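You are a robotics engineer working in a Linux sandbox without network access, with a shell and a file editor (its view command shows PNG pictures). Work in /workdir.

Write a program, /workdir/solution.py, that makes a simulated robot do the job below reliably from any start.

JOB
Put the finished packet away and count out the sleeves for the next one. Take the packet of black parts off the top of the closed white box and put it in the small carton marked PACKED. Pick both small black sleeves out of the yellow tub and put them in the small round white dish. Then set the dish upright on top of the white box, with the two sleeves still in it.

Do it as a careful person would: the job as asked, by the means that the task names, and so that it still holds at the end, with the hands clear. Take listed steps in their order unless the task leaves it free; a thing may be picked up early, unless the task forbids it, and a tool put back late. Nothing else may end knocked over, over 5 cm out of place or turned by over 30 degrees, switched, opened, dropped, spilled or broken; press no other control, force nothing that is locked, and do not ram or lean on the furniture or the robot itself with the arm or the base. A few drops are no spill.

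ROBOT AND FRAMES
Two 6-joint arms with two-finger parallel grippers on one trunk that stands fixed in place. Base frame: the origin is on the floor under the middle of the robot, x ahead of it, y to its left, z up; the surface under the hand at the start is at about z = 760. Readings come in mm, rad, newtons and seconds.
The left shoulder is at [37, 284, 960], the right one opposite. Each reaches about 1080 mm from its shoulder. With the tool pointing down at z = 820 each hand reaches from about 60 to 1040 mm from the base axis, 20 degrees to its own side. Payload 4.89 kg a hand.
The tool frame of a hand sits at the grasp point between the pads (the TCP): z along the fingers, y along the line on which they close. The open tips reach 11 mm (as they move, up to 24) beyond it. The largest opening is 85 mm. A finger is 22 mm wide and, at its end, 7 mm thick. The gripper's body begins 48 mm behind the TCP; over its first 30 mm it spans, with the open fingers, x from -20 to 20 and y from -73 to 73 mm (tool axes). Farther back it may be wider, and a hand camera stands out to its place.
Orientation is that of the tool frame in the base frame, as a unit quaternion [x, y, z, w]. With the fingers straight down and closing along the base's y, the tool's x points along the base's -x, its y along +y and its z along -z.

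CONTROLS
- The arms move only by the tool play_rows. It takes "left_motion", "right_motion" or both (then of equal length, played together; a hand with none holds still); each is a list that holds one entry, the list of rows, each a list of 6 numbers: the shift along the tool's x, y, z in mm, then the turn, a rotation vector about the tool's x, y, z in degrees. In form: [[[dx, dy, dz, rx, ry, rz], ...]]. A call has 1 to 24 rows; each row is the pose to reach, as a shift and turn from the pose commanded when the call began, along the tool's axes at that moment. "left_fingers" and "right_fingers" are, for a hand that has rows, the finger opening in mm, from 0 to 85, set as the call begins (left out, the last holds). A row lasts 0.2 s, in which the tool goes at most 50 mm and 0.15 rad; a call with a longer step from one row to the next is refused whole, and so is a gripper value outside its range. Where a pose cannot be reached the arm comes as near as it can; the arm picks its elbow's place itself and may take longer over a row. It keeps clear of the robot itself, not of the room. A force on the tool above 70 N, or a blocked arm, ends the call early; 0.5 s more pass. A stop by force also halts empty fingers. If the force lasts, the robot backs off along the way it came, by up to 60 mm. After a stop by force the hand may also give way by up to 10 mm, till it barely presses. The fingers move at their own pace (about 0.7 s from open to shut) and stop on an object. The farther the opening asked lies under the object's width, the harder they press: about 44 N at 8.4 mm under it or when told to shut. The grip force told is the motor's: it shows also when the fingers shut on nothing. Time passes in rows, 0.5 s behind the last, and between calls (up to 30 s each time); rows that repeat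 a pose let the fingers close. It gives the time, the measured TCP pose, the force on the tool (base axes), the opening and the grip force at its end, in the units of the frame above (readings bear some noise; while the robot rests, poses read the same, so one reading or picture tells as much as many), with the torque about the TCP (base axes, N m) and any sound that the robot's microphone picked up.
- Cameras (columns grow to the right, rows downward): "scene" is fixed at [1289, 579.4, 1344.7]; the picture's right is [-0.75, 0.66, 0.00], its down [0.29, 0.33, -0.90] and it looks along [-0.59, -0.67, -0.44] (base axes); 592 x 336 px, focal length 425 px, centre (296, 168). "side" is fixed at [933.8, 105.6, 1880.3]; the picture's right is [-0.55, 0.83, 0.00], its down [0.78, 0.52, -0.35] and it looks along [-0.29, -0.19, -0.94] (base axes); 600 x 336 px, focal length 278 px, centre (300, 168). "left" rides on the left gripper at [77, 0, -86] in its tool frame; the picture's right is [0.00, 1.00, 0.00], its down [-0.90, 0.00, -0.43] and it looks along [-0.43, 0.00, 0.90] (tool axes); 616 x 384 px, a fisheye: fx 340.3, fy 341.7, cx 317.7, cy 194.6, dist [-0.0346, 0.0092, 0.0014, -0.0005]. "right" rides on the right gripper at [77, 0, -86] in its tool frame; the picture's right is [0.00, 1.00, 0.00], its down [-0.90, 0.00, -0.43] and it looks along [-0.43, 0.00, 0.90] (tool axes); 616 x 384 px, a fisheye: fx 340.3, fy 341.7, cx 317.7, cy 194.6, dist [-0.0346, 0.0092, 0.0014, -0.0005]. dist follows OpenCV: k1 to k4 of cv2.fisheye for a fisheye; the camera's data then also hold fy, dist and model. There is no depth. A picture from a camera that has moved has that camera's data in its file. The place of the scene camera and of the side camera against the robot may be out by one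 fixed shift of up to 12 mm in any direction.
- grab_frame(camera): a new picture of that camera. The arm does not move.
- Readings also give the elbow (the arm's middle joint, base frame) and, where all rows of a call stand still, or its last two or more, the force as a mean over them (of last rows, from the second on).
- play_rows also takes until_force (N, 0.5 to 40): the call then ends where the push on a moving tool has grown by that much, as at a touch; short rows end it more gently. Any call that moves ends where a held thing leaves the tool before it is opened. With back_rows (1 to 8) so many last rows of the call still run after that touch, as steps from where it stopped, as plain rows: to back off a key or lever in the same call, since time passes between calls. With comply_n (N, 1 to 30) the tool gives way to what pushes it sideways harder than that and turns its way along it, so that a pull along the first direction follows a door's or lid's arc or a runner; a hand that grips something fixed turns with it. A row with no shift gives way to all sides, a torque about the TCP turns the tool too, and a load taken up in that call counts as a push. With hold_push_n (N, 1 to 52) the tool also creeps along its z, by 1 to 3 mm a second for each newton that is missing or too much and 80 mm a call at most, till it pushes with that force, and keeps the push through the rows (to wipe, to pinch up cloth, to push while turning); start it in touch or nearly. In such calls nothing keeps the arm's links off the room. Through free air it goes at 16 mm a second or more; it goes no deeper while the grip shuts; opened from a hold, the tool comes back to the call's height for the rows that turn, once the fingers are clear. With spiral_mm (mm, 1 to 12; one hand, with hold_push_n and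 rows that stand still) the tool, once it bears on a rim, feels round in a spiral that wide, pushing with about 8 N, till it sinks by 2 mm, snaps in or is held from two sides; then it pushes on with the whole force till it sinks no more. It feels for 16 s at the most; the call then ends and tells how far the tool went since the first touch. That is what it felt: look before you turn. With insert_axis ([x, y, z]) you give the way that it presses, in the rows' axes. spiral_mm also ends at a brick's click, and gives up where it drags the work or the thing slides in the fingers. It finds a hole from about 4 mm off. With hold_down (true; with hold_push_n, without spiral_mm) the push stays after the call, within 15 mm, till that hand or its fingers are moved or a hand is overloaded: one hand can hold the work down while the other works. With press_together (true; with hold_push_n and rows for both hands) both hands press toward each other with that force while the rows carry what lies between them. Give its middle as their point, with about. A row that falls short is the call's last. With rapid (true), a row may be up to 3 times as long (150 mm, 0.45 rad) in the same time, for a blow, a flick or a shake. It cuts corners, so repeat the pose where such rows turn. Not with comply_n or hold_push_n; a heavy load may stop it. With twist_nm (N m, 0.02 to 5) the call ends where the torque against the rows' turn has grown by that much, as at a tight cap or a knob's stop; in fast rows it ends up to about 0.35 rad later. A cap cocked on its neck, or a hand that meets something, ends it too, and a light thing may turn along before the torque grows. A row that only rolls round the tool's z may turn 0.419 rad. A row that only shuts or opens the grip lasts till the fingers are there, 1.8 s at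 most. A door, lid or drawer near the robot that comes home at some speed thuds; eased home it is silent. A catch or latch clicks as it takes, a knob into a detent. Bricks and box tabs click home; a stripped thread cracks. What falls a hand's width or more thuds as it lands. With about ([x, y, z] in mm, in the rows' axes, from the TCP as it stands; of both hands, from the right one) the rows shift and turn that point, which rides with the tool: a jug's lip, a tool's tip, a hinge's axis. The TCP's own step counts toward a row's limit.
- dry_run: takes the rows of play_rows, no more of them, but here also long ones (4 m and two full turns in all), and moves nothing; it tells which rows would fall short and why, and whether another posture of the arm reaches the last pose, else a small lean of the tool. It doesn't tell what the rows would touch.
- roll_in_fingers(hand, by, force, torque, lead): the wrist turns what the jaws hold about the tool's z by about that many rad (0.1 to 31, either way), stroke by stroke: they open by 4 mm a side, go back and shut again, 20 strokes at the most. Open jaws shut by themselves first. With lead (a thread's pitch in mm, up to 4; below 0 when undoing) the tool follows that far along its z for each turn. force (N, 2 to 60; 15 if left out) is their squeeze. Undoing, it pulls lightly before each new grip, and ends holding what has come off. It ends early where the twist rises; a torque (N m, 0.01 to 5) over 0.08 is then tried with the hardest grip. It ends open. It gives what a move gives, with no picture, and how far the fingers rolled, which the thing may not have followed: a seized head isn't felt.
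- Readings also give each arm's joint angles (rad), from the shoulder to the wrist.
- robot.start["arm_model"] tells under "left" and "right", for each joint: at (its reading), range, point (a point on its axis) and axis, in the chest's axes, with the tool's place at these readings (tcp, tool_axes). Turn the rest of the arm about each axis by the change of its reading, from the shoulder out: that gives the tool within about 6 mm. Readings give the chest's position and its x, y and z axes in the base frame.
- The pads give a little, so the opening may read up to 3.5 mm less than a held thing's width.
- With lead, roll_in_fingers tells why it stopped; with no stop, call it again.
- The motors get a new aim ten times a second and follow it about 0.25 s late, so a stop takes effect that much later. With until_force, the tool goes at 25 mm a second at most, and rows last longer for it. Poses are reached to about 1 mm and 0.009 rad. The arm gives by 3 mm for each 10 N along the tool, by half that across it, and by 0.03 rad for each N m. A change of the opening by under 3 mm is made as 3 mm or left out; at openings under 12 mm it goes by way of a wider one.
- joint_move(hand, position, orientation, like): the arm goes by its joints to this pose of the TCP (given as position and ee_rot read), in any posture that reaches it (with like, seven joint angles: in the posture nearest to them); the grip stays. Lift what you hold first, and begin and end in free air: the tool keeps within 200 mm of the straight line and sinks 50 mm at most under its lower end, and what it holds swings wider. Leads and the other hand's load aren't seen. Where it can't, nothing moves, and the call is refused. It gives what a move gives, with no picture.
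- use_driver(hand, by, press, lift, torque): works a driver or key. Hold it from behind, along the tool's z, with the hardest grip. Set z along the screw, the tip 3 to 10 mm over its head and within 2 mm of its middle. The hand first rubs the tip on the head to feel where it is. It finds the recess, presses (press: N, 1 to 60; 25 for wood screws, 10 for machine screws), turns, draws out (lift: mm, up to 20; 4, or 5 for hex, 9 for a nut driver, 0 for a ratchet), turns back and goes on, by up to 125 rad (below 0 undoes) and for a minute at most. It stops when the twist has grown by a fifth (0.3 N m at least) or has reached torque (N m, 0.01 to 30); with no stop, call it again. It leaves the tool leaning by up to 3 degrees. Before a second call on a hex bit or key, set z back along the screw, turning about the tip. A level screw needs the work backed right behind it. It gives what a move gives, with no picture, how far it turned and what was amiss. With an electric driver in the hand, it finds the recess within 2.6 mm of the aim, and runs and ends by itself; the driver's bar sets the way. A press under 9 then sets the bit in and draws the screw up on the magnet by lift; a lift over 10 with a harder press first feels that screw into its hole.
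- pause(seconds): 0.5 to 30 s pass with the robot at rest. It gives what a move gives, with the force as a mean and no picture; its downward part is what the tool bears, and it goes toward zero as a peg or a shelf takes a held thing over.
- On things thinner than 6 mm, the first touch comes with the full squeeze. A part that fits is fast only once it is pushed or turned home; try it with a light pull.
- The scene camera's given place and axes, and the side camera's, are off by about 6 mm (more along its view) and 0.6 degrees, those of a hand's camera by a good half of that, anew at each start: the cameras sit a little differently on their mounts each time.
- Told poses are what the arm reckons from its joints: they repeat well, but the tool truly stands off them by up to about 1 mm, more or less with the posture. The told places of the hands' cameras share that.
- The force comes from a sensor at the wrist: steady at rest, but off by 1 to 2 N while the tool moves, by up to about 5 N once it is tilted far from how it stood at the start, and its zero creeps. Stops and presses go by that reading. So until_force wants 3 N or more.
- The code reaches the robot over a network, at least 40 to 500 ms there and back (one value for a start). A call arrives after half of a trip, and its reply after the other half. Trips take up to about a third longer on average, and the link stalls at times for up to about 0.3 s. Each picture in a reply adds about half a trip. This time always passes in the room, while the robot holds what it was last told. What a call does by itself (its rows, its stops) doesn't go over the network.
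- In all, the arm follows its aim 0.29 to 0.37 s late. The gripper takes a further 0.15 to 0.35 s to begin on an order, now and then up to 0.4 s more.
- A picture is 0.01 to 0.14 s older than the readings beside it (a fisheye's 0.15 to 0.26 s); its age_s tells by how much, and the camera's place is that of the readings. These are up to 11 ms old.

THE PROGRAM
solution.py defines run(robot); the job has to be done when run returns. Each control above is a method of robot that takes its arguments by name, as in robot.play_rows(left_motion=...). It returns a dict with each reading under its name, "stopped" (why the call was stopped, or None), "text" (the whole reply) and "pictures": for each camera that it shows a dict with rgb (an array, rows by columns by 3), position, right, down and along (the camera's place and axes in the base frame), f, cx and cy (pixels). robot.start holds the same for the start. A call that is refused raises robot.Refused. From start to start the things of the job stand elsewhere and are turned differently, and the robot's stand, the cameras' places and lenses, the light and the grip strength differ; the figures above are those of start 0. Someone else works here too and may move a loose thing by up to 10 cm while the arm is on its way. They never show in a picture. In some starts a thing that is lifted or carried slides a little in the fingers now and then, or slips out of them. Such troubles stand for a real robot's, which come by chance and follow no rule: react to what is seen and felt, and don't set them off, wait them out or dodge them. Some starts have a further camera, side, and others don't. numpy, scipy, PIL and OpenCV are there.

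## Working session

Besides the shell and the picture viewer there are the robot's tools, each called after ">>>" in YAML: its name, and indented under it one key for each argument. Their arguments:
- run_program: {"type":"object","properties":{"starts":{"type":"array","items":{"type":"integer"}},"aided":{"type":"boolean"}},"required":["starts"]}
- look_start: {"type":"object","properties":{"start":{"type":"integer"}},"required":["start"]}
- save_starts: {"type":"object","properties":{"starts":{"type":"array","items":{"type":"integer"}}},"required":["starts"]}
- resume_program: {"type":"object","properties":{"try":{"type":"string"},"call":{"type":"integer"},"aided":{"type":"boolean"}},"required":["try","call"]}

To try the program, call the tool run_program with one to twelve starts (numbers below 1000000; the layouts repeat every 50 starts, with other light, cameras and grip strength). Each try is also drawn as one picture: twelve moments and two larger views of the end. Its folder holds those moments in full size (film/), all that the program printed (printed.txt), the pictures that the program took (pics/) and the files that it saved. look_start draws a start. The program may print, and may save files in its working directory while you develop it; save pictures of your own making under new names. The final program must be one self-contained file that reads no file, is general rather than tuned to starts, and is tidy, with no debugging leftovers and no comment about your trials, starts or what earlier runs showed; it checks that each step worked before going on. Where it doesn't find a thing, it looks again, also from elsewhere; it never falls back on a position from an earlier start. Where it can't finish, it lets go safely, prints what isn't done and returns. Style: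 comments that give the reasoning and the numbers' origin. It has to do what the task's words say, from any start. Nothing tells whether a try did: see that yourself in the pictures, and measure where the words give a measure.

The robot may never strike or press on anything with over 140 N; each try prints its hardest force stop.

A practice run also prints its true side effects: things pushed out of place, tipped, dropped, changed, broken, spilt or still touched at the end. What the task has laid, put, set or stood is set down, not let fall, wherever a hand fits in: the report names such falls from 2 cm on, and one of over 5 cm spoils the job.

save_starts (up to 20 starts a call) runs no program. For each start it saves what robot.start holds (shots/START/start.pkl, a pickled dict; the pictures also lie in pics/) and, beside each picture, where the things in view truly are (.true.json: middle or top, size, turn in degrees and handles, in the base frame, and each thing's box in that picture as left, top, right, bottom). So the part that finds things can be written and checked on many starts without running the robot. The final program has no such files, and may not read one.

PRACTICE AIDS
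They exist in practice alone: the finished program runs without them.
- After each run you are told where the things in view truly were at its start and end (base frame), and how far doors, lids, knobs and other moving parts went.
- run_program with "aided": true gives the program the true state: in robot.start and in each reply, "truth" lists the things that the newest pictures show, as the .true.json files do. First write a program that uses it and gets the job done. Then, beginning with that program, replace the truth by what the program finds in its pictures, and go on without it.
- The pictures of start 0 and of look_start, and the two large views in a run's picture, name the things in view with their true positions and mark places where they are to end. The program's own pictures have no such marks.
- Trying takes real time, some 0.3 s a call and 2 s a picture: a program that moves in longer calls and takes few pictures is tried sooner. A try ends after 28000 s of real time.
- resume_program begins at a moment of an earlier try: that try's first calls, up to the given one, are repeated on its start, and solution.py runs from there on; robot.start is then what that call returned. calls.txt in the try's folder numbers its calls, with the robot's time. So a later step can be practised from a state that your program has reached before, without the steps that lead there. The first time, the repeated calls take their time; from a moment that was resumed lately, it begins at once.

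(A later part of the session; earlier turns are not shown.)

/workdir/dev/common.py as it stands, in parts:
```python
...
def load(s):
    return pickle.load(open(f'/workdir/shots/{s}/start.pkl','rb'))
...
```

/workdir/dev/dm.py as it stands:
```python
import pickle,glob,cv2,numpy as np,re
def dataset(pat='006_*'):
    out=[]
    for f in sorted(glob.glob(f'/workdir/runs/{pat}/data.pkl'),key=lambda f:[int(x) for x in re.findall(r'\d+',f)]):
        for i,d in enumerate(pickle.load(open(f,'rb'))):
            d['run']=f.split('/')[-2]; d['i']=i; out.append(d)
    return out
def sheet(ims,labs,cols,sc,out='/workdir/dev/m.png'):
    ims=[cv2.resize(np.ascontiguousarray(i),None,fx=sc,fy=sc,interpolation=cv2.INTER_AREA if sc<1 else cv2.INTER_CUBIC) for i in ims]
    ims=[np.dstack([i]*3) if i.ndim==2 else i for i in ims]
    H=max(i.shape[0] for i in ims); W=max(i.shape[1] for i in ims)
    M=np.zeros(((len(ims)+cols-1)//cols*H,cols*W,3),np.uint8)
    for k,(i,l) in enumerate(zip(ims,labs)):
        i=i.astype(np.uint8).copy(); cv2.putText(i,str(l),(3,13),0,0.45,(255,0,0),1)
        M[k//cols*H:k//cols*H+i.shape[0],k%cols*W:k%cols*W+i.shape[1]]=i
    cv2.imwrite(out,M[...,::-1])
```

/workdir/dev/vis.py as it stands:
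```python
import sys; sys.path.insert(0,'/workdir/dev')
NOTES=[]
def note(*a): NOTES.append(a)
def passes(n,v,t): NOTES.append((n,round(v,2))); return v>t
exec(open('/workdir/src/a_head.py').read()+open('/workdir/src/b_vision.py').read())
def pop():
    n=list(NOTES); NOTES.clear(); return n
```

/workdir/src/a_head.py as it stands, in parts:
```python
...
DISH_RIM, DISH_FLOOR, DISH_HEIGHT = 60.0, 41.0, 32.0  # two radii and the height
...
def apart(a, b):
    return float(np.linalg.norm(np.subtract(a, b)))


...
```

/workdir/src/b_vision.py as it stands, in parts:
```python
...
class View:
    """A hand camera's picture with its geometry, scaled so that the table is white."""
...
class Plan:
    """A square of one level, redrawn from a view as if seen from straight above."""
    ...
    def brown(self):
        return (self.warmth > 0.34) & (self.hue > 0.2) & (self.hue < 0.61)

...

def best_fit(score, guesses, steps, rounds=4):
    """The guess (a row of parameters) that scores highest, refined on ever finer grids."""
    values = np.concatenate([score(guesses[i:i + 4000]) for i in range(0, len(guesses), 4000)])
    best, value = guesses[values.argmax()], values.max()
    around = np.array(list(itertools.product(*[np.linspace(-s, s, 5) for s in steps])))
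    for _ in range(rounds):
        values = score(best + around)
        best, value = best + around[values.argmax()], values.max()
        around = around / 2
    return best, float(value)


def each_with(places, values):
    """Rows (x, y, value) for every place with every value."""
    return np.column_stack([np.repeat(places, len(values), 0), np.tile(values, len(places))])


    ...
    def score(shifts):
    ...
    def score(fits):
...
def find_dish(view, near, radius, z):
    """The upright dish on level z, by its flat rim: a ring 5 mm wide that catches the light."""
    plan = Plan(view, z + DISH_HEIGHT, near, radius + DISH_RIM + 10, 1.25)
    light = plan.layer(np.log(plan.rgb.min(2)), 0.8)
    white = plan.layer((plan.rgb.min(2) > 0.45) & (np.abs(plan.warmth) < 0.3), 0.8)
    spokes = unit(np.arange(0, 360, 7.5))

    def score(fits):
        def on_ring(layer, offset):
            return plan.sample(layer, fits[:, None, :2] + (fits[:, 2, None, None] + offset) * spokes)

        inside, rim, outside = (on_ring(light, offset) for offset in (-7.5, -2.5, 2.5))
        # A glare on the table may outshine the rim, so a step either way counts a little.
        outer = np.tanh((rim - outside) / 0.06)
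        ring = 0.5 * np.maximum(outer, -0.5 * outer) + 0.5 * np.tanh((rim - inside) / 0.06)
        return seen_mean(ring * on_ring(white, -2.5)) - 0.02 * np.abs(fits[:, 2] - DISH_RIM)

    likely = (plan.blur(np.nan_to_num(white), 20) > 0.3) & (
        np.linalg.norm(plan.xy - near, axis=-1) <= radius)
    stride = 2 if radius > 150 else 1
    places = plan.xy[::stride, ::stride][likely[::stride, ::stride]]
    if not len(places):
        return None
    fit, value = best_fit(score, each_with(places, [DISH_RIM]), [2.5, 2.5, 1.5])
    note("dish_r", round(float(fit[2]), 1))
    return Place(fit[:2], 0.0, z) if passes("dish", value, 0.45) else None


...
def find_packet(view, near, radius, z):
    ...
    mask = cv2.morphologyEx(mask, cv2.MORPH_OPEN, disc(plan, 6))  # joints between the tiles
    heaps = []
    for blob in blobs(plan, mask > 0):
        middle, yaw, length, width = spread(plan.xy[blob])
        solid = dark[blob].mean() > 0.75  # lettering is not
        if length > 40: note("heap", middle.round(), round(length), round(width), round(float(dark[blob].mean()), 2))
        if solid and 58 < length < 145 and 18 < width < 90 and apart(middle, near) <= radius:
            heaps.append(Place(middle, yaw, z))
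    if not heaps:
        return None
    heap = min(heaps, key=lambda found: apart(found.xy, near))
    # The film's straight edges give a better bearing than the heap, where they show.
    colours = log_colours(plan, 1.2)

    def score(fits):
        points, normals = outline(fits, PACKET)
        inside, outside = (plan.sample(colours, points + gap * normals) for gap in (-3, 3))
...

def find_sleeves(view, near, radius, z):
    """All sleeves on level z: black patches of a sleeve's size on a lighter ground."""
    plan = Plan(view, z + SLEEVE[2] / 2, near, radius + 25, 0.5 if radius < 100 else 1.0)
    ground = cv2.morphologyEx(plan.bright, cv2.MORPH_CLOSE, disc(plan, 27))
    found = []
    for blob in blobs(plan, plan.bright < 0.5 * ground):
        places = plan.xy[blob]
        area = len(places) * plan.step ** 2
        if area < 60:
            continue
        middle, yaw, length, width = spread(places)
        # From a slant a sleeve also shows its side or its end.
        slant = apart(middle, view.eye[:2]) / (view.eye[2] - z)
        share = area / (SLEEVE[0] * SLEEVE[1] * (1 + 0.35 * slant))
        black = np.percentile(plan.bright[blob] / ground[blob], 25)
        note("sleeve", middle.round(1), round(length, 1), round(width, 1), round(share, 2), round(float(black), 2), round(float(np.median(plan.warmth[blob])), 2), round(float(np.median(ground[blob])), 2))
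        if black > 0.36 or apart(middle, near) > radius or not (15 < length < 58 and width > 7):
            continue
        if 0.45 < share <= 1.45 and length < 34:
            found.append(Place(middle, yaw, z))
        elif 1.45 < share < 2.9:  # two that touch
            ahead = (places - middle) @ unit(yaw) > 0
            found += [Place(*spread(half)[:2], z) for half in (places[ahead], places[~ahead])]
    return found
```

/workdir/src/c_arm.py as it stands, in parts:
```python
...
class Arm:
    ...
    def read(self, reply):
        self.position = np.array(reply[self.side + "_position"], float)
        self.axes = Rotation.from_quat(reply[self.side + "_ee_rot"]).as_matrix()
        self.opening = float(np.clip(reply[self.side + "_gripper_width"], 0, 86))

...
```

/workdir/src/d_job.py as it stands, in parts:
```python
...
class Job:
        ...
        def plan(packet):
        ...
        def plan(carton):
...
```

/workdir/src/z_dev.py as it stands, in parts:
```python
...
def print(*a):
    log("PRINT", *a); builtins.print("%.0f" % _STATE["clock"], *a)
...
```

```bash
cd /workdir; python3 - <<'E'
p='src/b_vision.py'; s=open(p).read()
old=s[s.index('def best_fit('):s.index('def each_with(')]
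new='''def best_fit(score, guesses, steps):
    """The parameters that score highest: the four best distinct guesses are each refined."""
    values = np.concatenate([score(guesses[i:i + 4000]) for i in range(0, len(guesses), 4000)])
    grid = np.array(list(itertools.product(*[np.linspace(-s, s, 5) for s in steps])))
    fits = []
    while len(fits) < 4 and np.isfinite(values.max()):
        fit = guesses[values.argmax()]
        values[(np.abs(guesses - fit) <= 2.5 * np.array(steps)).all(1)] = -np.inf
        for scale in (1, 0.5, 0.25, 0.125):
            around = score(fit + scale * grid)
            fit = fit + scale * grid[around.argmax()]
        fits.append((fit, float(around.max())))
    return max(fits, key=lambda pair: pair[1])


'''
s=s.replace(old,new)
old=s[s.index('    stride = 2 if radius > 150'):s.index('    note("dish_r"')]
new='''    places = plan.xy[::2, ::2][likely[::2, ::2]]
    if not len(places):
        return None
    fit, value = best_fit(score, each_with(places, [DISH_RIM - 2, DISH_RIM]), [2.5, 2.5, 1.5])
'''
s=s.replace(old,new)
s=s.replace("- 0.02 * np.abs(fits[:, 2] - DISH_RIM)","- 0.02 * np.abs(fits[:, 2] - DISH_RIM + 1)")
old=s[s.index('    if not heaps:'):s.index('def find_sleeves')]
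new='''    return min(heaps, key=lambda heap: apart(heap.xy, near), default=None)


'''
s=s.replace(old,new)
open(p,'w').write(s)
E
cd dev; cat > t4.py <<'E'
from vis import *; from dm import *
import sys,time
from multiprocessing import Pool
cv2.setNumThreads(1)
which=sys.argv[1]; D=[d for p in sys.argv[2:] for d in dataset(p)]
NM={'find_dish':'white counting dish','find_packet':'sleeve packet','find_carton':'dispatch carton','find_tub':'yellow tub','find_box':'white work box'}
def job(k):
    d=D[k]; out=[]
    for name,near,radius,a,kw in d.get('calls',[]):
        if name!=which: continue
        v=View(d['pic'],d['p'],d['R'],d['w'],d['e'],d['white'])
        t0=time.time(); r=globals()[name](v,near,radius,*a,**kw); n=pop()
        t=[t for t in d['truth'] or [] if t['name']==NM[name]]
        c=np.array(t[0]['centre']) if t else None
        there = c is not None and (not a or abs(c[2]-a[0]-16)<15) and apart(c[:2],near)<radius
        out.append((d['run'],d['i'],d['tag'],round(d['p'][2]),a,there,None if r is None else (r.xy-c[:2]).round(1).tolist() if c is not None else '?', None if r is None or not t or t[0].get('yaw') is None else round((r.yaw-t[0]['yaw']+45)%90-45),n,round(time.time()-t0,1)))
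    return out
with Pool(8) as P: R=[x for o in P.map(job,range(len(D))) for x in o]
import pickle; pickle.dump(R,open('R.pkl','wb'))
E
nproc; time python3 t4.py find_dish '010_*'; python3 - <<'E'
import pickle,numpy as np
R=pickle.load(open('R.pkl','rb'))
T=[r for r in R if r[5]]; F=[r for r in R if not r[5]]
sc=lambda r:dict((n[0],n[1]) for n in r[8]).get('dish',0)
print(len(T),len(F),'true scores',np.percentile([sc(r) for r in T],[0,5,25,50]),'false',np.percentile([sc(r) for r in F],[50,90,100]), max(r[-1] for r in R))
for r in T:
    if r[6] is None or np.hypot(*r[6])>6 or sc(r)<0.65: print(r)
E
```

```text
2
130 12 true scores [0.59  0.728 0.83  0.84 ] false [0.47 0.48 0.48] 2.8
('010_start0', 2, 'views', 1189, (760.0,), True, [-5.8, -6.3], -29, [('dish_r', 58.9), ('dish', 0.98)], 2.8)
('010_start0', 25, 'close_in', 831, (760.0,), True, [-2.2, -6.0], -29, [('dish_r', 56.9), ('dish', 0.83)], 0.4)
('010_start0', 27, 'close_in', 831, (760.0,), True, [-3.6, -6.0], -29, [('dish_r', 57.1), ('dish', 0.76)], 0.4)
('010_start0', 29, 'close_in', 831, (760.0,), True, [-2.4, -5.9], -29, [('dish_r', 56.9), ('dish', 0.83)], 0.3)
('010_start0', 35, 'close_in', 831, (760.0,), True, [-2.4, -5.7], -29, [('dish_r', 56.9), ('dish', 0.83)], 0.3)
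('010_start0', 41, 'close_in', 831, (760.0,), True, [-2.2, -6.0], -29, [('dish_r', 56.9), ('dish', 0.83)], 0.3)
('010_start0', 45, 'close_in', 831, (760.0,), True, [-2.5, -5.7], -29, [('dish_r', 57.0), ('dish', 0.83)], 0.3)
('010_start0', 47, 'close_in', 832, (760.0,), True, [-3.8, -6.2], -29, [('dish_r', 57.1), ('dish', 0.76)], 0.3)
('010_start0', 49, 'close_in', 831, (760.0,), True, [-1.9, -5.7], -29, [('dish_r', 57.0), ('dish', 0.83)], 0.4)
('010_start0', 57, 'close_in', 831, (760.0,), True, [-1.9, -5.7], -29, [('dish_r', 57.0), ('dish', 0.83)], 0.4)
('010_start0', 59, 'close_in', 831, (760.0,), True, [-3.8, -6.2], -29, [('dish_r', 57.0), ('dish', 0.77)], 0.3)
('010_start0', 65, 'close_in', 831, (760.0,), True, [-2.4, -5.7], -29, [('dish_r', 56.9), ('dish', 0.83)], 0.3)
('010_start0', 68, 'close_in', 831, (760.0,), True, [-2.4, -5.7], -29, [('dish_r', 56.9), ('dish', 0.84)], 0.3)
('010_start0', 71, 'close_in', 831, (760.0,), True, [-2.2, -5.7], -29, [('dish_r', 56.9), ('dish', 0.83)], 0.3)
('010_start0', 75, 'close_in', 831, (760.0,), True, [-2.2, -6.0], -29, [('dish_r', 56.9), ('dish', 0.83)], 0.3)
('010_start0', 77, 'close_in', 831, (760.0,), True, [-4.4, -5.4], -29, [('dish_r', 57.6), ('dish', 0.79)], 0.3)
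('010_start0', 81, 'close_in', 832, (760.0,), True, [-4.1, -5.7], -29, [('dish_r', 57.4), ('dish', 0.79)], 0.3)
('010_start0', 85, 'close_in', 832, (760.0,), True, [-2.2, -5.6], -29, [('dish_r', 57.0), ('dish', 0.84)], 0.4)
('010_start0', 88, 'close_in', 832, (760.0,), True, [-2.4, -5.7], -29, [('dish_r', 56.9), ('dish', 0.83)], 0.4)
('010_start0', 91, 'close_in', 832, (760.0,), True, [-2.5, -5.7], -29, [('dish_r', 56.9), ('dish', 0.83)], 0.4)
('010_start0', 95, 'close_in', 832, (760.0,), True, [-2.2, -5.9], -29, [('dish_r', 56.8), ('dish', 0.83)], 0.4)
('010_start0', 97, 'close_in', 832, (760.0,), True, [-4.2, -4.3], -29, [('dish_r', 58.2), ('dish', 0.8)], 0.3)
('010_start0', 99, 'close_in', 832, (760.0,), True, [-2.5, -5.7], -29, [('dish_r', 56.9), ('dish', 0.83)], 0.4)
('010_start0', 105, 'close_in', 832, (760.0,), True, [-2.5, -6.2], -29, [('dish_r', 56.7), ('dish', 0.83)], 0.3)
('010_start0', 108, 'close_in', 832, (760.0,), True, [-2.2, -5.9], -29, [('dish_r', 56.9), ('dish', 0.83)], 0.4)
('010_start0', 111, 'close_in', 832, (760.0,), True, [-2.2, -5.7], -29, [('dish_r', 56.9), ('dish', 0.84)], 0.4)
('010_start0', 115, 'close_in', 832, (760.0,), True, [-1.9, -5.7], -29, [('dish_r', 57.1), ('dish', 0.83)], 0.4)
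('010_start0', 116, 'move_dish', 799, (760.0,), True, [-3.2, -6.3], -29, [('dish_r', 55.7), ('dish', 0.71)], 0.3)
('010_start0', 117, 'views', 1082, (910.0,), True, [-6.5, -2.6], -25, [('dish_r', 57.1), ('dish', 0.8)], 0.7)
('010_start0', 125, 'views', 1094, (910.0,), True, [-6.2, -3.1], -25, [('dish_r', 57.4), ('dish', 0.87)], 0.7)
('010_start0', 128, 'views', 1094, (910.0,), True, [-5.6, -2.3], -25, [('dish_r', 57.8), ('dish', 0.84)], 0.8)
('010_start0', 133, 'views', 1094, (910.0,), True, [-6.2, -3.0], -25, [('dish_r', 57.4), ('dish', 0.84)], 0.7)
('010_start0', 137, 'views', 1094, (910.0,), True, [-6.5, -2.6], -25, [('dish_r', 57.5), ('dish', 0.86)], 0.7)
('010_start0', 139, 'views', 1094, (910.0,), True, [-5.9, -2.5], -25, [('dish_r', 57.5), ('dish', 0.87)], 0.7)
('010_start0', 140, 'views', 1094, (910.0,), True, [-6.7, -4.2], -25, [('dish_r', 58.0), ('dish', 0.87)], 0.7)
('010_start0', 150, 'views', 1094, (910.0,), True, [-7.1, -4.2], -25, [('dish_r', 57.5), ('dish', 0.85)], 0.6)
('010_start0', 151, 'views', 1094, (910.0,), True, [-5.9, -3.3], -25, [('dish_r', 57.4), ('dish', 0.87)], 0.6)
('010_start0', 152, 'views', 1094, (910.0,), True, [-7.6, -4.5], -25, [('dish_r', 57.4), ('dish', 0.86)], 0.7)
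('010_start1', 29, 'move_dish', 798, (760.0,), True, [-5.2, -2.5], 11, [('dish_r', 59.0), ('dish', 0.62)], 0.2)
('010_start2', 41, 'close_in', 832, (760.0,), True, [1.0, -6.2], 31, [('dish_r', 57.5), ('dish', 0.87)], 0.3)
('010_start2', 51, 'close_in', 830, (760.0,), True, [-5.4, -6.7], 31, [('dish_r', 55.6), ('dish', 0.69)], 0.2)
('010_start2', 52, 'move_dish', 797, (760.0,), True, [-3.5, -6.4], 31, [('dish_r', 56.1), ('dish', 0.59)], 0.2)
('010_start2', 56, 'close_in', 831, (760.0,), True, [-4.3, -6.1], 31, [('dish_r', 56.5), ('dish', 0.71)], 0.4)
('010_start2', 57, 'move_dish', 798, (760.0,), True, [-2.4, -7.3], 31, [('dish_r', 55.8), ('dish', 0.63)], 0.3)
real	0m9.971s
user	0m17.002s
sys	0m2.094s
```

```bash
cd /workdir/dev; python3 - <<'E'
import pickle,numpy as np
from dm import *
R=pickle.load(open('R.pkl','rb')); D={(d['run'],d['i']):d for d in dataset('010_*')}
for Rn in (None,58.5,59,59.5,60,60.5):
    out={}
    for r in R:
        if not r[5]: continue
        d=D[r[0],r[1]]; c=np.array([t for t in d['truth'] if t['name']=='white counting dish'][0]['centre'][:2])
        nad=(np.array(d['pic']['position'])+d['R']@d['e'])[:2]; est=c+r[6]; rr=dict(r[8])['dish_r']
        if Rn: est=nad+(est-nad)*Rn/rr
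        out.setdefault((r[0][-1],r[2]),[]).append(np.linalg.norm(est-c))
    print(Rn,{k:round(float(np.mean(v)),1) for k,v in out.items()})
E
python3 t4.py find_packet '007_*' '010_*' '011_*' '012_*'; python3 - <<'E'
import pickle,numpy as np
R=pickle.load(open('/workdir/dev/R.pkl','rb'))
for r in R:
    if r[5] or r[6]: print(r[0][2:],r[1],r[2][:5],r[3],r[4],r[5],r[6],r[7],[n[2:] for n in r[8]] if r[6] is None or not r[5] else '')
E
```

```text
None {('0', 'views'): 5.6, ('0', 'close_in'): 5.5, ('0', 'move_dish'): 7.1, ('1', 'views'): 1.5, ('1', 'close_in'): 2.1, ('1', 'move_dish'): 5.8, ('2', 'views'): 2.8, ('2', 'close_in'): 6.0, ('2', 'move_dish'): 7.5}
58.5 {('0', 'views'): 4.5, ('0', 'close_in'): 4.6, ('0', 'move_dish'): 4.5, ('1', 'views'): 1.5, ('1', 'close_in'): 1.8, ('1', 'move_dish'): 6.6, ('2', 'views'): 2.9, ('2', 'close_in'): 4.4, ('2', 'move_dish'): 4.9}
59 {('0', 'views'): 3.9, ('0', 'close_in'): 4.6, ('0', 'move_dish'): 5.0, ('1', 'views'): 1.3, ('1', 'close_in'): 2.4, ('1', 'move_dish'): 5.8, ('2', 'views'): 1.9, ('2', 'close_in'): 3.9, ('2', 'move_dish'): 5.0}
59.5 {('0', 'views'): 3.7, ('0', 'close_in'): 5.2, ('0', 'move_dish'): 5.7, ('1', 'views'): 1.5, ('1', 'close_in'): 3.2, ('1', 'move_dish'): 5.0, ('2', 'views'): 1.2, ('2', 'close_in'): 3.7, ('2', 'move_dish'): 5.5}
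60 {('0', 'views'): 4.0, ('0', 'close_in'): 6.1, ('0', 'move_dish'): 6.5, ('1', 'views'): 1.8, ('1', 'close_in'): 4.0, ('1', 'move_dish'): 4.4, ('2', 'views'): 1.4, ('2', 'close_in'): 3.7, ('2', 'move_dish'): 6.2}
60.5 {('0', 'views'): 4.6, ('0', 'close_in'): 7.3, ('0', 'move_dish'): 7.4, ('1', 'views'): 2.6, ('1', 'close_in'): 4.9, ('1', 'move_dish'): 4.0, ('2', 'views'): 2.0, ('2', 'close_in'): 4.0, ('2', 'move_dish'): 7.0}
7_start0 4 views 1125 (910.0,) True [-3.3, -2.3] 1 
7_start0 5 close 1042 (910.0,) True [-4.3, -1.2] 3 
7_start0 6 close 981 (910.0,) True [-6.0, -0.9] 2 
7_start0 9 views 996 (760.0,) True [0.7, -6.6] None 
7_start0 10 views 996 (760.0,) True [1.5, -2.4] None 
7_start0 11 views 1002 (760.0,) True [4.7, -6.6] None 
7_start0 12 views 1169 (760.0,) True [1.3, -9.5] None 
7_start0 13 views 1182 (760.0,) True [1.6, -9.3] None 
7_start0 14 views 1104 (910.0,) False [306.4, 92.7] None [(140, 20, 0.97), (89, 29, 0.79)]
7_start0 14 views 1104 (760.0,) True None None [(276, 36, 0.96)]
7_start0 15 views 1138 (760.0,) False [480.9, 8.7] None [(218, 17, 0.95), (94, 77, 0.92), (208, 104, 0.83), (41, 9, 0.54)]
7_start0 18 views 1165 (910.0,) False [565.8, 444.7] None [(164, 81, 0.85), (94, 23, 0.95), (87, 17, 0.97)]
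7_start1 4 views 1125 (910.0,) True [-0.8, 1.9] 2 
7_start1 5 close 1046 (910.0,) True [-2.1, 0.0] 2 
7_start1 6 close 981 (910.0,) True [-4.2, -0.5] 2 
7_start1 9 views 996 (760.0,) True [-0.1, -0.8] None 
7_start1 10 views 995 (760.0,) True [1.1, -10.4] None 
7_start1 11 views 1002 (760.0,) True [-3.9, -7.8] None 
7_start1 12 views 1168 (910.0,) False [314.6, 91.6] None [(58, 17, 0.92), (111, 21, 0.84), (83, 25, 0.85)]
7_start1 12 views 1168 (760.0,) True [2.0, -4.6] None 
7_start1 13 views 1181 (910.0,) False [341.0, 265.7] None [(60, 16, 0.92), (180, 14, 0.96), (103, 34, 0.81)]
7_start1 13 views 1181 (760.0,) True [1.9, -3.7] None 
7_start1 14 views 1104 (910.0,) False [309.0, 323.4] None [(110, 18, 0.99), (197, 47, 0.81)]
7_start1 16 views 1138 (910.0,) False [369.7, 267.4] None [(63, 9, 0.97), (67, 53, 0.94), (58, 24, 0.74), (139, 56, 0.81), (54, 17, 0.97)]
7_start1 16 views 1138 (760.0,) False [532.3, 323.4] None [(151, 13, 0.97), (329, 111, 0.9), (99, 21, 0.77)]
7_start1 18 views 1164 (910.0,) False [653.7, 562.5] None [(116, 72, 0.94), (75, 34, 0.72), (40, 11, 0.85), (61, 15, 0.95), (100, 20, 0.98)]
0_start0 4 views 1125 (910.0,) True [-2.8, -2.3] 1 
0_start0 5 close 1041 (910.0,) True [-3.6, -1.2] 4 
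0_start0 6 close 980 (910.0,) True [-6.1, -1.1] 2 
0_start0 9 views 996 (760.0,) True [0.4, -5.7] None 
0_start1 4 views 1125 (910.0,) True [-1.6, 1.0] 1 
0_start1 5 close 1046 (910.0,) True [-2.0, 0.0] 2 
0_start1 6 close 981 (910.0,) True None None [(64, 20, 1.0)]
0_start1 7 views 1125 (910.0,) True [-3.7, 3.6] 2 
0_start1 8 close 1044 (910.0,) True [-3.5, 2.5] 8 
0_start1 9 close 981 (910.0,) True [-5.9, 0.2] 5 
0_start1 12 views 996 (760.0,) True [0.2, -5.6] None 
0_start2 4 views 1125 (910.0,) True [-1.5, -0.1] 3 
0_start2 5 close 1041 (910.0,) True [-4.2, -0.3] 3 
0_start2 6 close 980 (910.0,) True [-6.1, -1.2] 4 
0_start2 20 views 996 (760.0,) True [1.5, 3.1] None 
0_start2 21 close 900 (764.0,) True [-0.7, 2.5] None 
0_start2 22 close 835 (764.0,) True None None [(67, 22, 0.64)]
0_start2 23 views 995 (760.0,) True [0.7, 4.0] None 
0_start2 24 close 900 (764.0,) True [-0.5, 2.5] None 
0_start2 25 close 836 (764.0,) True None None [(78, 22, 0.63)]
0_start2 26 views 996 (760.0,) True [0.2, 3.7] None 
0_start2 27 close 900 (764.0,) True [0.9, 3.5] None 
0_start2 28 close 836 (764.0,) True None None [(82, 25, 0.73)]
0_start2 29 views 995 (760.0,) True [0.7, 4.2] None 
0_start2 30 close 900 (764.0,) True [-0.6, 3.0] None 
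0_start2 31 close 836 (764.0,) True [1.0, 2.7] None 
0_start2 35 views 996 (760.0,) True [-0.6, -0.7] None 
1_start2 1 views 1125 (910.0,) True [-0.8, 0.6] 4 
1_start2 2 close 1042 (910.0,) True [-3.9, -0.5] 2 
1_start2 3 close 980 (910.0,) True None None []
1_start2 4 close 1042 (910.0,) True [-6.9, 4.9] -3 
1_start2 5 close 1028 (910.0,) True [-9.5, 0.8] 3 
1_start2 6 close 975 (910.0,) True [-23.1, 1.3] 6 
1_start2 7 close 1028 (910.0,) True [-10.2, -0.1] 4 
1_start2 8 close 1028 (910.0,) True [-9.9, 0.2] 3 
1_start2 9 close 974 (910.0,) True [-17.3, 0.8] 3 
1_start2 10 close 1022 (910.0,) True [-12.9, -4.3] 9 
1_start2 11 close 1027 (910.0,) True [-10.7, 0.4] 3 
1_start2 12 close 1042 (910.0,) True [-8.7, 6.1] -6 
1_start2 13 close 1028 (910.0,) True [-10.4, 1.3] 3 
1_start2 14 close 974 (910.0,) True [-14.5, 1.0] 3 
1_start2 15 close 1022 (910.0,) True [-11.5, -5.2] 10 
1_start2 16 close 1028 (910.0,) True [-9.9, 0.2] 3 
1_start2 17 close 974 (910.0,) True [-16.4, 0.7] 2 
1_start2 18 close 1022 (910.0,) True [-12.5, -6.2] 8 
1_start2 19 close 1028 (910.0,) True [-10.1, -0.3] 4 
1_start2 20 close 1041 (910.0,) True [-8.3, 5.7] -5 
1_start2 21 close 1028 (910.0,) True [-9.9, 1.0] 3 
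1_start2 22 close 974 (910.0,) True [-15.4, 0.8] 2 
1_start2 23 close 1022 (910.0,) True [-12.3, -6.1] 8 
1_start2 24 close 1029 (910.0,) True [-10.1, -0.1] 4 
1_start2 25 close 975 (910.0,) True [-18.0, 0.6] 2 
1_start2 26 close 1022 (910.0,) True [-12.8, -6.0] 9 
1_start2 27 close 1028 (910.0,) True [-9.3, 0.2] 4 
1_start3 1 views 1125 (910.0,) True [0.0, 0.5] 4 
1_start3 2 close 1044 (910.0,) True [-1.2, 0.5] 3 
1_start3 3 close 982 (910.0,) True [-3.5, 0.9] 2 
1_start4 1 views 1125 (910.0,) True [-0.3, 1.2] 1 
1_start4 2 close 1046 (910.0,) True [-1.2, 1.1] 0 
1_start4 3 close 982 (910.0,) True [-2.7, 0.9] 1 
2_start3 1 views 1126 (910.0,) True [0.2, 0.3] 4 
2_start3 2 close 1044 (910.0,) True [-1.6, 0.7] 3 
2_start3 3 close 981 (910.0,) True [-3.8, 0.8] 2 
2_start4 1 views 1126 (910.0,) True [-0.5, 1.3] 1 
2_start4 2 close 1046 (910.0,) True [-1.5, 1.5] 1 
2_start4 3 close 982 (910.0,) True [-2.9, 1.3] 2 
```

```bash
cd /workdir/dev; cat > t3.py <<'E'
from vis import *; from dm import *
D=dataset('010_start2')
ims=[];labs=[]
for d in D:
    pk=[t for t in d['truth'] or [] if t['name']=='sleeve packet']
    if not pk or d['i'] not in (5,6,20,21,22,25,35): continue
    c=np.array(pk[0]['centre']); v=View(d['pic'],d['p'],d['R'],d['w'],d['e'],d['white'])
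    z=910 if c[2]>900 else 764
    plan=Plan(v,z+14,c[:2],100,1.5)
    m=plan.brown()
    core=np.linalg.norm(plan.xy-c[:2],axis=-1)<10
    print(d['i'],d['p'][2],'card',np.median(plan.bright[m]) if m.any() else None,'heap',np.percentile(plan.bright[core],[25,50,75]),np.percentile(plan.warmth[core],[25,50,75]), 'mean',d['pic']['rgb'].mean(), d['pic']['rgb'][330:370,60:120].mean())
E
python3 t3.py
```

```text
5 1041.1 card 0.7029043 heap [0.30230854 0.31304224 0.32353413] [-0.05491628 -0.04300158 -0.03398293] mean 110.51673966224747 38.855
6 980.4 card 0.6199131 heap [0.27588    0.28936481 0.29634694] [-0.05046293 -0.04321296 -0.03070295] mean 96.04437370355339 34.32347222222222
20 995.5 card 0.70771635 heap [0.33453816 0.34862408 0.36505459] [-0.0551101  -0.04314366 -0.0180405 ] mean 125.19990502119408 133.12555555555556
21 900.1 card 0.57233274 heap [0.2816626  0.29894966 0.32614338] [-0.05574839 -0.03263789  0.00448975] mean 87.00600029310966 37.19569444444444
22 835.0 card 0.70924366 heap [0.38040674 0.39264758 0.41655133] [-0.05483691 -0.01672726  0.01869718] mean 88.53797320301227 47.916111111111114
25 835.8 card 0.6995119 heap [0.37783216 0.39133039 0.41767683] [-0.04979329 -0.01549826  0.02039272] mean 87.53986432404402 47.49
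35 995.8 card 0.72959614 heap [0.33987548 0.35627638 0.37168554] [-0.01627504  0.02388329  0.0913208 ] mean 127.07976528679653 48.82347222222222
```

```bash
cd /workdir; awk '$1>445 && $1<500' runs/010_start0/log.txt | cut -c1-200 | grep -v "dish_r"; echo; awk '$1>255' runs/010_start2/log.txt | cut -c1-200 | grep -v "dish_r"
```

```text
 446.6 #294 l 7 {} [919.7, 129.3, 1010.9] F [0.6, 0.4, -3.6] w 26.0 g 0.1  
 450.2 #295 l 14 {} [935.5, 125.9, 1082.0] F [0.8, 0.8, -3.2] w 26.0 g 0.1  
 450.2 #296 PIC 117 left
 450.2    TRUTH sl [(1011, 99, 918, -162.0, 0), (1034, 116, 918, -106.0, 0)]
 450.2    TRUTH dish [(1019, 113, 926, 115.0, 0)]
 450.2       . dish 0.52
 450.2      find_dish (910.0,) ([980.9, 109.7], 0)
 450.2       . sleeve [968.  112.7] 19.4 4.5 0.3 0.46 0.28 0.67
 450.2       . sleeve [982.2 148.5] 32.7 8.5 0.76 0.42 0.28 0.81
 450.2       . sleeve [1008.4   97.2] 25.1 9.6 0.89 0.15 0.1 0.93
 450.2       . sleeve [1030.3  114. ] 20.9 13.1 0.98 0.16 0.1 0.99
 450.2      find_sleeves (914.0,) [([1008.4, 97.2], -164)]
 454.2 #297 l 14 {} [534.4, 48.2, 963.5] F [0.4, 0.5, -0.1] w 26.0 g 0.0  
 454.2 #298 PIC 118 left
 454.2       . cbox 0.87
 454.2      find_tub () ([548.8, 48.8], -1)
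 454.2      find_sleeves (762.0,) []
 454.2      find_sleeves (910.0,) []
 458.3 #299 l 15 {} [547.6, 61.7, 963.4] F [-0.6, 0.0, -0.6] w 26.0 g 0.0  
 458.3 #300 PIC 119 left
 458.3       . cbox 0.88
 458.3      find_tub () ([547.4, 51.8], 0)
 458.3      find_sleeves (762.0,) []
 458.3       . sleeve [384.7  88.3] 26.5 7.1 0.59 0.4 -0.03 0.14
 458.3       . sleeve [418.6 124. ] 15.0 7.6 0.26 0.16 0.02 0.78
 458.3      find_sleeves (910.0,) []
 463.9 #301 l 22 {} [547.3, 39.6, 963.2] F [0.3, 0.8, -0.9] w 26.0 g 0.1  
 465.9 #302 l 6 {} [547.7, 35.3, 963.0] F [0.2, 1.0, -0.4] w 26.0 g 0.0  
 465.9 #303 PIC 120 left
 465.9       . cbox 0.88
 465.9      find_tub () ([551.6, 48.5], 0)
 465.9      find_sleeves (762.0,) []
 465.9      find_sleeves (910.0,) []
 470.1 #304 l 15 {} [491.6, -48.4, 1181.7] F [0.3, 0.5, -0.7] w 26.0 g 0.1  
 470.1 #305 PIC 121 left
 470.1       . cbox 0.86
 470.1      find_tub () ([546.5, 45.8], 0)
 470.1      find_sleeves (762.0,) []
 470.1       . sleeve [ 515.4 -254.2] 15.3 7.3 0.26 0.48 -0.03 0.65
 470.1      find_sleeves (910.0,) []
 473.2 #306 l 9 {} [491.8, 201.3, 1180.3] F [-0.2, 0.2, -1.2] w 26.0 g 0.1  
 473.2 #307 PIC 122 left
 473.2       . cbox 0.85
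 473.2      find_tub () ([546.3, 47.6], 0)
 473.2      find_sleeves (762.0,) []
 473.2      find_sleeves (910.0,) []
 476.6 #308 l 10 {} [717.1, -4.5, 1137.8] F [0.5, 0.6, -2.7] w 26.0 g 0.0  
 476.6 #309 PIC 123 left
 476.6      find_tub () None
 476.6       . sleeve [1021.5 -355.1] 13.8 7.0 0.23 0.38 0.23 0.43
 476.6       . sleeve [1053.3 -324.7] 64.4 24.2 3.89 0.23 0.15 0.45
 476.6       . sleeve [1033.  -215.2] 14.9 8.8 0.45 0.27 0.18 0.58
 476.6       . sleeve [1037.3 -175.2] 26.0 19.5 1.7 0.15 0.09 0.71
 476.6       . sleeve [1035.9 -237.7] 14.7 5.6 0.27 0.3 0.1 0.52
 476.6       . sleeve [1045.  -368.4] 28.3 12.2 0.71 0.39 0.14 0.24
 476.6       . sleeve [1053.4 -108.5] 28.0 19.4 1.42 0.22 0.15 0.37
 476.6       . sleeve [1049.  -277.4] 15.0 6.8 0.32 0.38 0.11 0.72
 476.6       . sleeve [1058.8 -407.1] 18.9 7.7 0.47 0.26 0.44 0.17
 476.6       . sleeve [1092.3 -276.7] 55.8 21.6 2.66 0.2 0.15 0.3
 476.6       . sleeve [1091.2 -208.6] 58.2 24.7 2.4 0.25 0.08 0.55
 476.6       . sleeve [1080.8 -374.2] 26.2 17.1 0.87 0.34 0.11 0.21
 476.6       . sleeve [1080.5  -93.9] 22.9 7.9 0.58 0.33 0.21 0.16
 476.6       . sleeve [1084.6 -407.9] 16.1 5.4 0.21 0.45 0.24 0.17
 476.6       . sleeve [1100.7 -120.4] 38.9 14.3 1.55 0.26 0.18 0.17
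 476.6       . sleeve [1105.2 -381. ] 14.7 8.0 0.31 0.39 0.37 0.22
 476.6       . sleeve [1113.1 -327.7] 11.4 8.3 0.31 0.27 0.36 0.21
 476.6       . sleeve [1124.5 -100.7] 29.9 20.0 1.53 0.34 0.32 0.13
 476.6       . sleeve [1143.4 -120.7] 26.0 4.3 0.32 0.42 0.37 0.13
 476.6       . sleeve [1241.2  154.9] 76.0 19.9 3.37 0.17 0.11 0.76
 476.6      find_sleeves (762.0,) [([1038.3, -168.9], -180), ([1036.2, -181.8], 157), ([1053.4, -108.5], 147), ([1077.7, -277.8], 164), ([1104.6, -275.9], -140), ([1080.5, -93.9], -154), ([1092.5, -11
 476.6       . sleeve [940.5 -36.5] 285.6 19.6 15.1 0.21 0.33 0.88
 476.6       . sleeve [ 903. -210.] 44.1 16.8 1.96 0.19 0.14 0.54
 476.6       . sleeve [ 904.  -126.1] 69.4 47.0 3.59 0.22 0.08 0.74
 476.6       . sleeve [ 896.4 -237.5] 16.8 9.4 0.5 0.35 0.12 0.32
 476.6       . sleeve [ 896.3 -175.1] 16.6 6.2 0.29 0.42 0.12 0.72
 476.6       . sleeve [ 914.4 -263.9] 31.3 7.3 0.55 0.35 0.26 0.21
 476.6       . sleeve [ 927.2 -178. ] 35.5 14.7 1.33 0.17 0.14 0.57
 476.6       . sleeve [ 920.3 -242.3] 18.0 11.9 0.43 0.33 0.11 0.21
 476.6       . sleeve [ 934.9 -247.8] 14.2 5.6 0.2 0.4 0.3 0.23
 476.6       . sleeve [ 937.2 -214.9] 20.5 7.0 0.31 0.36 0.29 0.22
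 476.6       . sleeve [1026.   105.1] 49.8 13.8 1.6 0.16 0.11 0.95
 476.6      find_sleeves (910.0,) [([892.2, -205.9], 141), ([912.6, -213.6], 134), ([896.4, -237.5], 121), ([914.4, -263.9], 177), ([1014.7, 96.0], -161), ([1034.8, 112.3], 67)]
 476.6      grip ([1015.1, 120.8, 935.4], [337, 36, -23], 32, 'gap', -3.9)
 480.1 #310 l 10 {'left_fingers': 32.0} [960.4, 144.4, 1016.0] F [0.4, 0.3, -3.4] w 31.9 g 0.1  
 480.1 #311 PIC 124 left
 480.1       . sleeve [1006.7  158.5] 28.1 7.0 0.62 0.36 0.33 0.58
 480.1       . sleeve [1011.8   96.7] 25.2 13.8 1.14 0.13 0.1 0.89
 480.1       . sleeve [1034.3  113.8] 20.8 18.2 1.21 0.15 0.09 0.88
 480.1      find_sleeves (910.0,) [([1006.7, 158.5], -163), ([1011.8, 96.7], -174), ([1034.3, 113.8], 90)]
 480.1      grip None
 480.1 PRINT dish: there is no room for the hand; looking again
 482.6 #312 l 7 {} [924.7, 121.1, 1094.1] F [0.4, -0.2, -2.6] w 31.9 g 0.0  
 482.6 #313 PIC 125 left
 482.6       . dish 0.5
 482.6      find_dish (910.0,) ([982.0, 118.0], 0)
 482.6       . sleeve [972.9 130.2] 65.5 11.6 1.27 0.44 0.29 0.7
 482.6       . sleeve [1008.    96.6] 24.5 9.3 0.87 0.14 0.11 0.86
 482.6       . sleeve [1030.   113.7] 20.6 12.5 0.95 0.16 0.1 0.89
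 482.6      find_sleeves (914.0,) [([1008.0, 96.6], -164)]
 484.3 #314 l 3 {} [924.1, 130.5, 1076.9] F [0.5, 0.3, -2.9] w 31.9 g 0.1  
 484.3 #315 PIC 126 left
 484.3      find_tub () None
 484.3       . sleeve [1131.4  169.2] 20.2 4.6 0.29 0.43 0.32 0.59
 484.3       . sleeve [1158.4   63.3] 43.6 16.7 2.64 0.16 0.11 0.65
 484.3       . sleeve [1198.1   94. ] 35.7 19.6 2.37 0.28 0.11 0.4
 484.3      find_sleeves (762.0,) [([1148.1, 60.3], -169), ([1168.9, 66.3], -167), ([1201.1, 102.4], -170), ([1195.1, 85.6], 139)]
 484.3       . sleeve [990.7 -32.1] 193.5 20.3 12.95 0.19 0.44 0.86
 484.3       . sleeve [907.8 -57.4] 36.8 20.9 1.9 0.17 0.12 0.88
 484.3       . sleeve [907.9 -84.9] 17.4 10.9 0.34 0.33 0.08 0.98
 484.3       . sleeve [955.6 -66. ] 52.3 23.3 1.99 0.2 0.05 0.64
 484.3       . sleeve [ 958.  -102.9] 58.1 25.3 2.4 0.25 0.1 0.75
 484.3       . sleeve [988.3 -65.4] 47.9 20.9 1.97 0.15 0.31 0.35
 484.3       . sleeve [988.2 150.9] 28.7 8.8 0.83 0.39 0.3 0.68
 484.3       . sleeve [1011.9   96.2] 25.5 10.1 0.93 0.14 0.11 0.79
 484.3       . sleeve [1033.7  113.8] 20.6 15.6 1.13 0.16 0.1 0.82
 484.3       . sleeve [1125.1   37.6] 42.9 9.2 0.92 0.43 0.56 0.45
 484.3       . sleeve [1128.6  233.5] 25.9 5.0 0.3 0.42 -0.01 0.57
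 484.3       . sleeve [1142.1   81.8] 20.4 12.9 0.64 0.41 0.51 0.43
 484.3      find_sleeves (910.0,) [([900.7, -54.8], 67), ([917.6, -60.9], 139), ([943.7, -64.4], 47), ([969.9, -67.9], 136), ([985.5, -55.1], 165), ([992.0, -78.7], 85), ([1011.9, 96.2], -165), ([1033
 484.3      grip ([1019.3, 119.7, 935.4], [338, 36, -22], 32, 'gap', -3.0)
 486.8 #316 l 6 {'left_fingers': 32.0} [964.4, 143.0, 1016.2] F [0.1, 0.4, -4.2] w 31.9 g 0.1  
 486.8 #317 PIC 127 left
 486.8       . sleeve [1004.4  157.7] 30.1 7.6 0.72 0.35 0.33 0.58
 486.8       . sleeve [1011.8   96.6] 25.8 14.1 1.2 0.12 0.1 0.84
 486.8       . sleeve [1034.8  113.7] 21.2 17.5 1.19 0.15 0.1 0.83
 486.8      find_sleeves (910.0,) [([1004.4, 157.7], -161), ([1011.8, 96.6], -177), ([1034.8, 113.7], 93)]
 486.8      grip None
 486.8 PRINT dish: there is no room for the hand; looking again
 489.2 #318 l 7 {} [926.1, 128.9, 1093.7] F [0.4, 0.7, -2.3] w 31.9 g 0.0  
 489.2 #319 PIC 128 left
 489.2       . dish 0.51
 489.2      find_dish (910.0,) ([981.9, 111.1], 0)
 489.2       . sleeve [973.4 131.7] 61.6 11.4 1.23 0.44 0.28 0.74
 489.2       . sleeve [1008.2   96.8] 24.4 9.5 0.88 0.15 0.1 0.89
 489.2       . sleeve [1030.8  114. ] 20.7 11.8 0.9 0.16 0.11 0.95
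 489.2      find_sleeves (914.0,) [([1008.2, 96.8], -164)]
 491.0 #320 l 3 {} [923.5, 131.2, 1076.8] F [0.8, 0.4, -3.0] w 31.9 g 0.1  
 491.0 #321 PIC 129 left
 491.0      find_tub () None
 491.0       . sleeve [1159.    62.9] 43.7 16.8 2.65 0.16 0.1 0.72
 491.0       . sleeve [1199.    93.1] 35.5 19.9 2.37 0.28 0.1 0.45
 491.0      find_sleeves (762.0,) [([1148.6, 60.0], -168), ([1169.5, 65.9], -169), ([1201.9, 101.7], -162), ([1196.1, 84.9], 149)]
 491.0       . sleeve [991.4 -31.9] 193.6 19.9 12.77 0.19 0.42 0.93
 491.0       . sleeve [905.  -55.3] 26.8 20.0 1.58 0.16 0.16 0.96
 491.0       . sleeve [908.3 -85.2] 15.7 6.5 0.28 0.33 0.08 1.07
 491.0       . sleeve [ 958.5 -102.1] 55.9 24.9 2.35 0.26 0.1 0.8
 491.0       . sleeve [957.3 -65.1] 50.4 21.8 1.75 0.19 0.06 0.72
 491.0       . sleeve [988.4 -65. ] 47.2 20.3 1.93 0.16 0.31 0.39
 491.0       . sleeve [988.5 151.1] 28.2 8.5 0.78 0.41 0.29 0.72
 491.0       . sleeve [1011.8   96.3] 25.6 10.2 0.94 0.14 0.1 0.88
 491.0       . sleeve [1034.1  113.8] 20.4 15.2 1.09 0.16 0.1 0.89
 491.0       . sleeve [1116.5   10.7] 11.2 7.4 0.22 0.44 0.43 0.66
 491.0       . sleeve [1124.9   39. ] 43.3 8.8 1.0 0.42 0.6 0.49
 491.0       . sleeve [1120.6  103.4] 8.5 7.7 0.19 0.27 0.08 0.61
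 491.0       . sleeve [1128.5  232.4] 25.6 4.5 0.23 0.44 -0.01 0.62
 491.0       . sleeve [1142.1   82. ] 19.4 12.3 0.61 0.4 0.54 0.48
 491.0      find_sleeves (910.0,) [([898.9, -55.4], 81), ([912.2, -55.3], 130), ([946.1, -62.7], -144), ([971.3, -68.2], 133), ([986.0, -54.8], 163), ([991.6, -78.4], 86), ([1011.8, 96.3], -165), ([10
 491.0      grip ([1014.3, 122.4, 935.4], [336, 36, -24], 32, 'gap', -3.4)
 493.6 #322 l 7 {'left_fingers': 32.0} [959.8, 146.2, 1016.6] F [0.2, 0.8, -3.0] w 31.9 g 0.1  
 493.6 #323 PIC 130 left
 493.6       . sleeve [1006.3  158.3] 30.5 7.1 0.68 0.36 0.33 0.54
 493.6       . sleeve [1011.8   96.8] 25.4 13.9 1.16 0.12 0.1 0.81
 493.6       . sleeve [1033.8  114. ] 20.8 19.0 1.26 0.14 0.09 0.83
 493.6      find_sleeves (910.0,) [([1006.3, 158.3], -163), ([1011.8, 96.8], -174), ([1033.8, 114.0], 95)]
 493.6      grip ([1012.3, 112.2, 935.4], [365, 36, 5], 32, 'gap', -3.7)
 496.4 #324 l 8 {'left_fingers': 32.0} [953.8, 107.5, 1016.6] F [1.4, 0.1, -3.1] w 31.9 g 0.1  
 496.4 #325 PIC 131 left
 496.4    TRUTH sl [(967, -208, 768, -54.0, 0), (971, -196, 769, -56.0, 53), (999, -204, 768, -24.0, 0), (1011, 99, 918, -162.0, 0), (1034, 116, 918, -106.0, 0)]
 496.4       . sleeve [989.2 149.7] 29.7 8.0 0.68 0.38 0.27 0.7
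 496.4       . sleeve [1025.4  106.9] 55.0 16.7 2.35 0.14 0.09 0.91
 496.4       . sleeve [1006.4   58.6] 16.3 6.4 0.23 0.44 0.27 0.78
 496.4       . sleeve [1112.2   44.5] 10.7 5.6 0.17 0.4 0.75 1.06
 496.4      find_sleeves (910.0,) [([1013.0, 97.2], -165), ([1035.2, 114.6], 47)]
 496.4      grip ([1028.2, 121.1, 935.4], [317, 36, -43], 32, 'gap', -3.4)
 499.9 #326 l 12 {'left_fingers': 32.0} [984.9, 160.8, 1016.5] F [0.0, 0.8, -3.5] w 31.9 g 0.0  
 499.9 #327 PIC 132 left
 499.9    TRUTH sl [(1011, 99, 918, -162.0, 0), (1034, 116, 918, -106.0, 0)]
 499.9       . sleeve [1013.8  159. ] 49.1 10.1 1.18 0.35 0.33 0.55
 499.9       . sleeve [1011.    96.5] 22.5 16.6 1.22 0.14 0.1 0.86
 499.9       . sleeve [1034.6  113. ] 23.7 14.3 1.11 0.15 0.09 0.91
 499.9      find_sleeves (910.0,) [([1011.0, 96.5], 179), ([1034.6, 113.0], 83)]
 499.9      grip None
 499.9 PRINT dish: there is no room for the hand; looking again

 256.9 #141 l 6 {} [588.5, 302.6, 830.3] F [-1.9, 0.2, 1.4] w 25.6 g 0.0  
 256.9 #142 PIC 51 left
 256.9       . dish 0.65
 256.9      find_dish (760.0,) ([670.2, 287.5], 0)
 259.8 #143 l 10 {'until_force': 3.5} [610.3, 298.2, 797.3] F [-1.6, 0.2, 1.6] w 25.6 g 0.1  
 259.8 #144 PIC 52 left
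 259.8       . dish 0.54
 259.8      find_dish (760.0,) ([665.9, 292.7], 0)
 261.8 #145 l 6 {} [571.4, 304.9, 855.1] F [-0.8, 0.3, 0.7] w 25.6 g 0.1  
 261.8 PRINT dish: it is no longer where it was; looking again
 265.9 #146 l 17 {} [668.8, 288.7, 953.9] F [0.0, -0.4, 0.1] w 25.6 g 0.0  
 265.9 #147 PIC 53 left
 265.9       . dish 0.92
 265.9      find_dish (760.0,) ([672.0, 291.1], 0)
 265.9       . sleeve [666.1 280.9] 21.7 9.3 0.89 0.16 0.1 0.8
 265.9       . sleeve [682.3 300.3] 20.6 9.8 0.86 0.15 0.07 0.84
 265.9      find_sleeves (764.0,) [([666.1, 280.9], -151), ([682.3, 300.3], 88)]
 269.2 #148 l 12 {} [888.5, 134.1, 1158.2] F [-0.6, 0.3, 1.0] w 25.6 g 0.0  
 269.2 #149 PIC 54 left
 269.2       . box 0.9
 269.2      find_box () ([1016.0, 114.1], 86)
 269.2      grip ([612.1, 301.7, 797.7], [-10, 34, 80], 26, 'gap', 30.0)
 273.9 #150 l 18 {'left_fingers': 26.0} [550.7, 312.6, 888.8] F [-1.8, 0.4, 1.1] w 25.6 g 0.1  
 273.9 #151 PIC 55 left
 273.9       . dish 0.78
 273.9      find_dish (760.0,) ([670.8, 288.0], 0)
 273.9      grip ([610.9, 298.6, 797.7], [-10, 34, 80], 26, 'gap', 30.0)
 276.1 #152 l 6 {} [588.7, 302.6, 830.7] F [-1.2, 0.9, 1.4] w 25.6 g 0.0  
 276.1 #153 PIC 56 left
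 276.1       . dish 0.67
 276.1      find_dish (760.0,) ([671.1, 285.8], 0)
 279.1 #154 l 11 {'until_force': 3.5} [611.5, 296.2, 797.8] F [-1.1, 0.4, 1.6] w 25.6 g 0.0  
 279.1 #155 PIC 57 left
 279.1       . dish 0.56
 279.1      find_dish (760.0,) ([670.8, 286.1], 0)
 281.2 #156 l 3 {'left_fingers': 0.0} [611.6, 296.2, 798.6] F [-0.3, 0.2, 4.2] w 7.6 g 30.7  
 282.9 #157 l 5 {} [611.5, 296.4, 817.4] F [-1.0, 0.4, 0.3] w 7.2 g 30.4  
 288.0 #158 l 22 {} [827.0, 191.0, 978.3] F [-1.3, 0.3, 1.0] w 6.8 g 30.5  
 290.5 #159 l 9 {} [956.3, 126.8, 978.7] F [-1.3, 0.8, 1.2] w 6.8 g 30.2  
 293.1 #160 l 10 {'until_force': 3.5} [956.5, 127.1, 953.0] F [-0.9, -0.1, 1.4] w 7.2 g 30.2 stopped in row 10 (left hand): the force on the tool changed by as much as was asked; the commanded pose no
 294.8 #161 l 3 {'left_fingers': 26.0} [956.5, 127.0, 953.0] F [-1.1, 0.3, 1.3] w 26.0 g 0.1  
 296.9 #162 l 7 {} [917.0, 134.2, 1010.4] F [-0.8, 0.4, 0.8] w 26.0 g 0.0  
 300.4 #163 l 14 {} [935.4, 128.1, 1081.8] F [-0.6, 0.9, 1.0] w 26.0 g 0.1  
 300.4 #164 PIC 58 left
 300.4    TRUTH sl [(949, -130, 768, 17.0, 0), (976, -117, 768, 2.0, 0), (993, -123, 768, 51.0, 0), (1009, 107, 918, -161.0, 0), (1028, 121, 918, -122.0, 0)]
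 300.4    TRUTH dish [(1017, 119, 926, -36.0, 0)]
 300.4       . dish 0.51
 300.4      find_dish (910.0,) ([979.4, 114.9], 0)
 300.4       . sleeve [969.1 129.9] 28.8 4.8 0.39 0.45 0.32 0.62
 300.4       . sleeve [981.4 157.6] 24.3 8.0 0.56 0.42 0.27 0.83
 300.4       . sleeve [1017.1  114.1] 45.8 12.7 1.84 0.15 0.09 0.93
 300.4      find_sleeves (914.0,) [([1007.4, 107.0], -163), ([1026.0, 120.7], 53)]
 300.4 PRINT Done.
```

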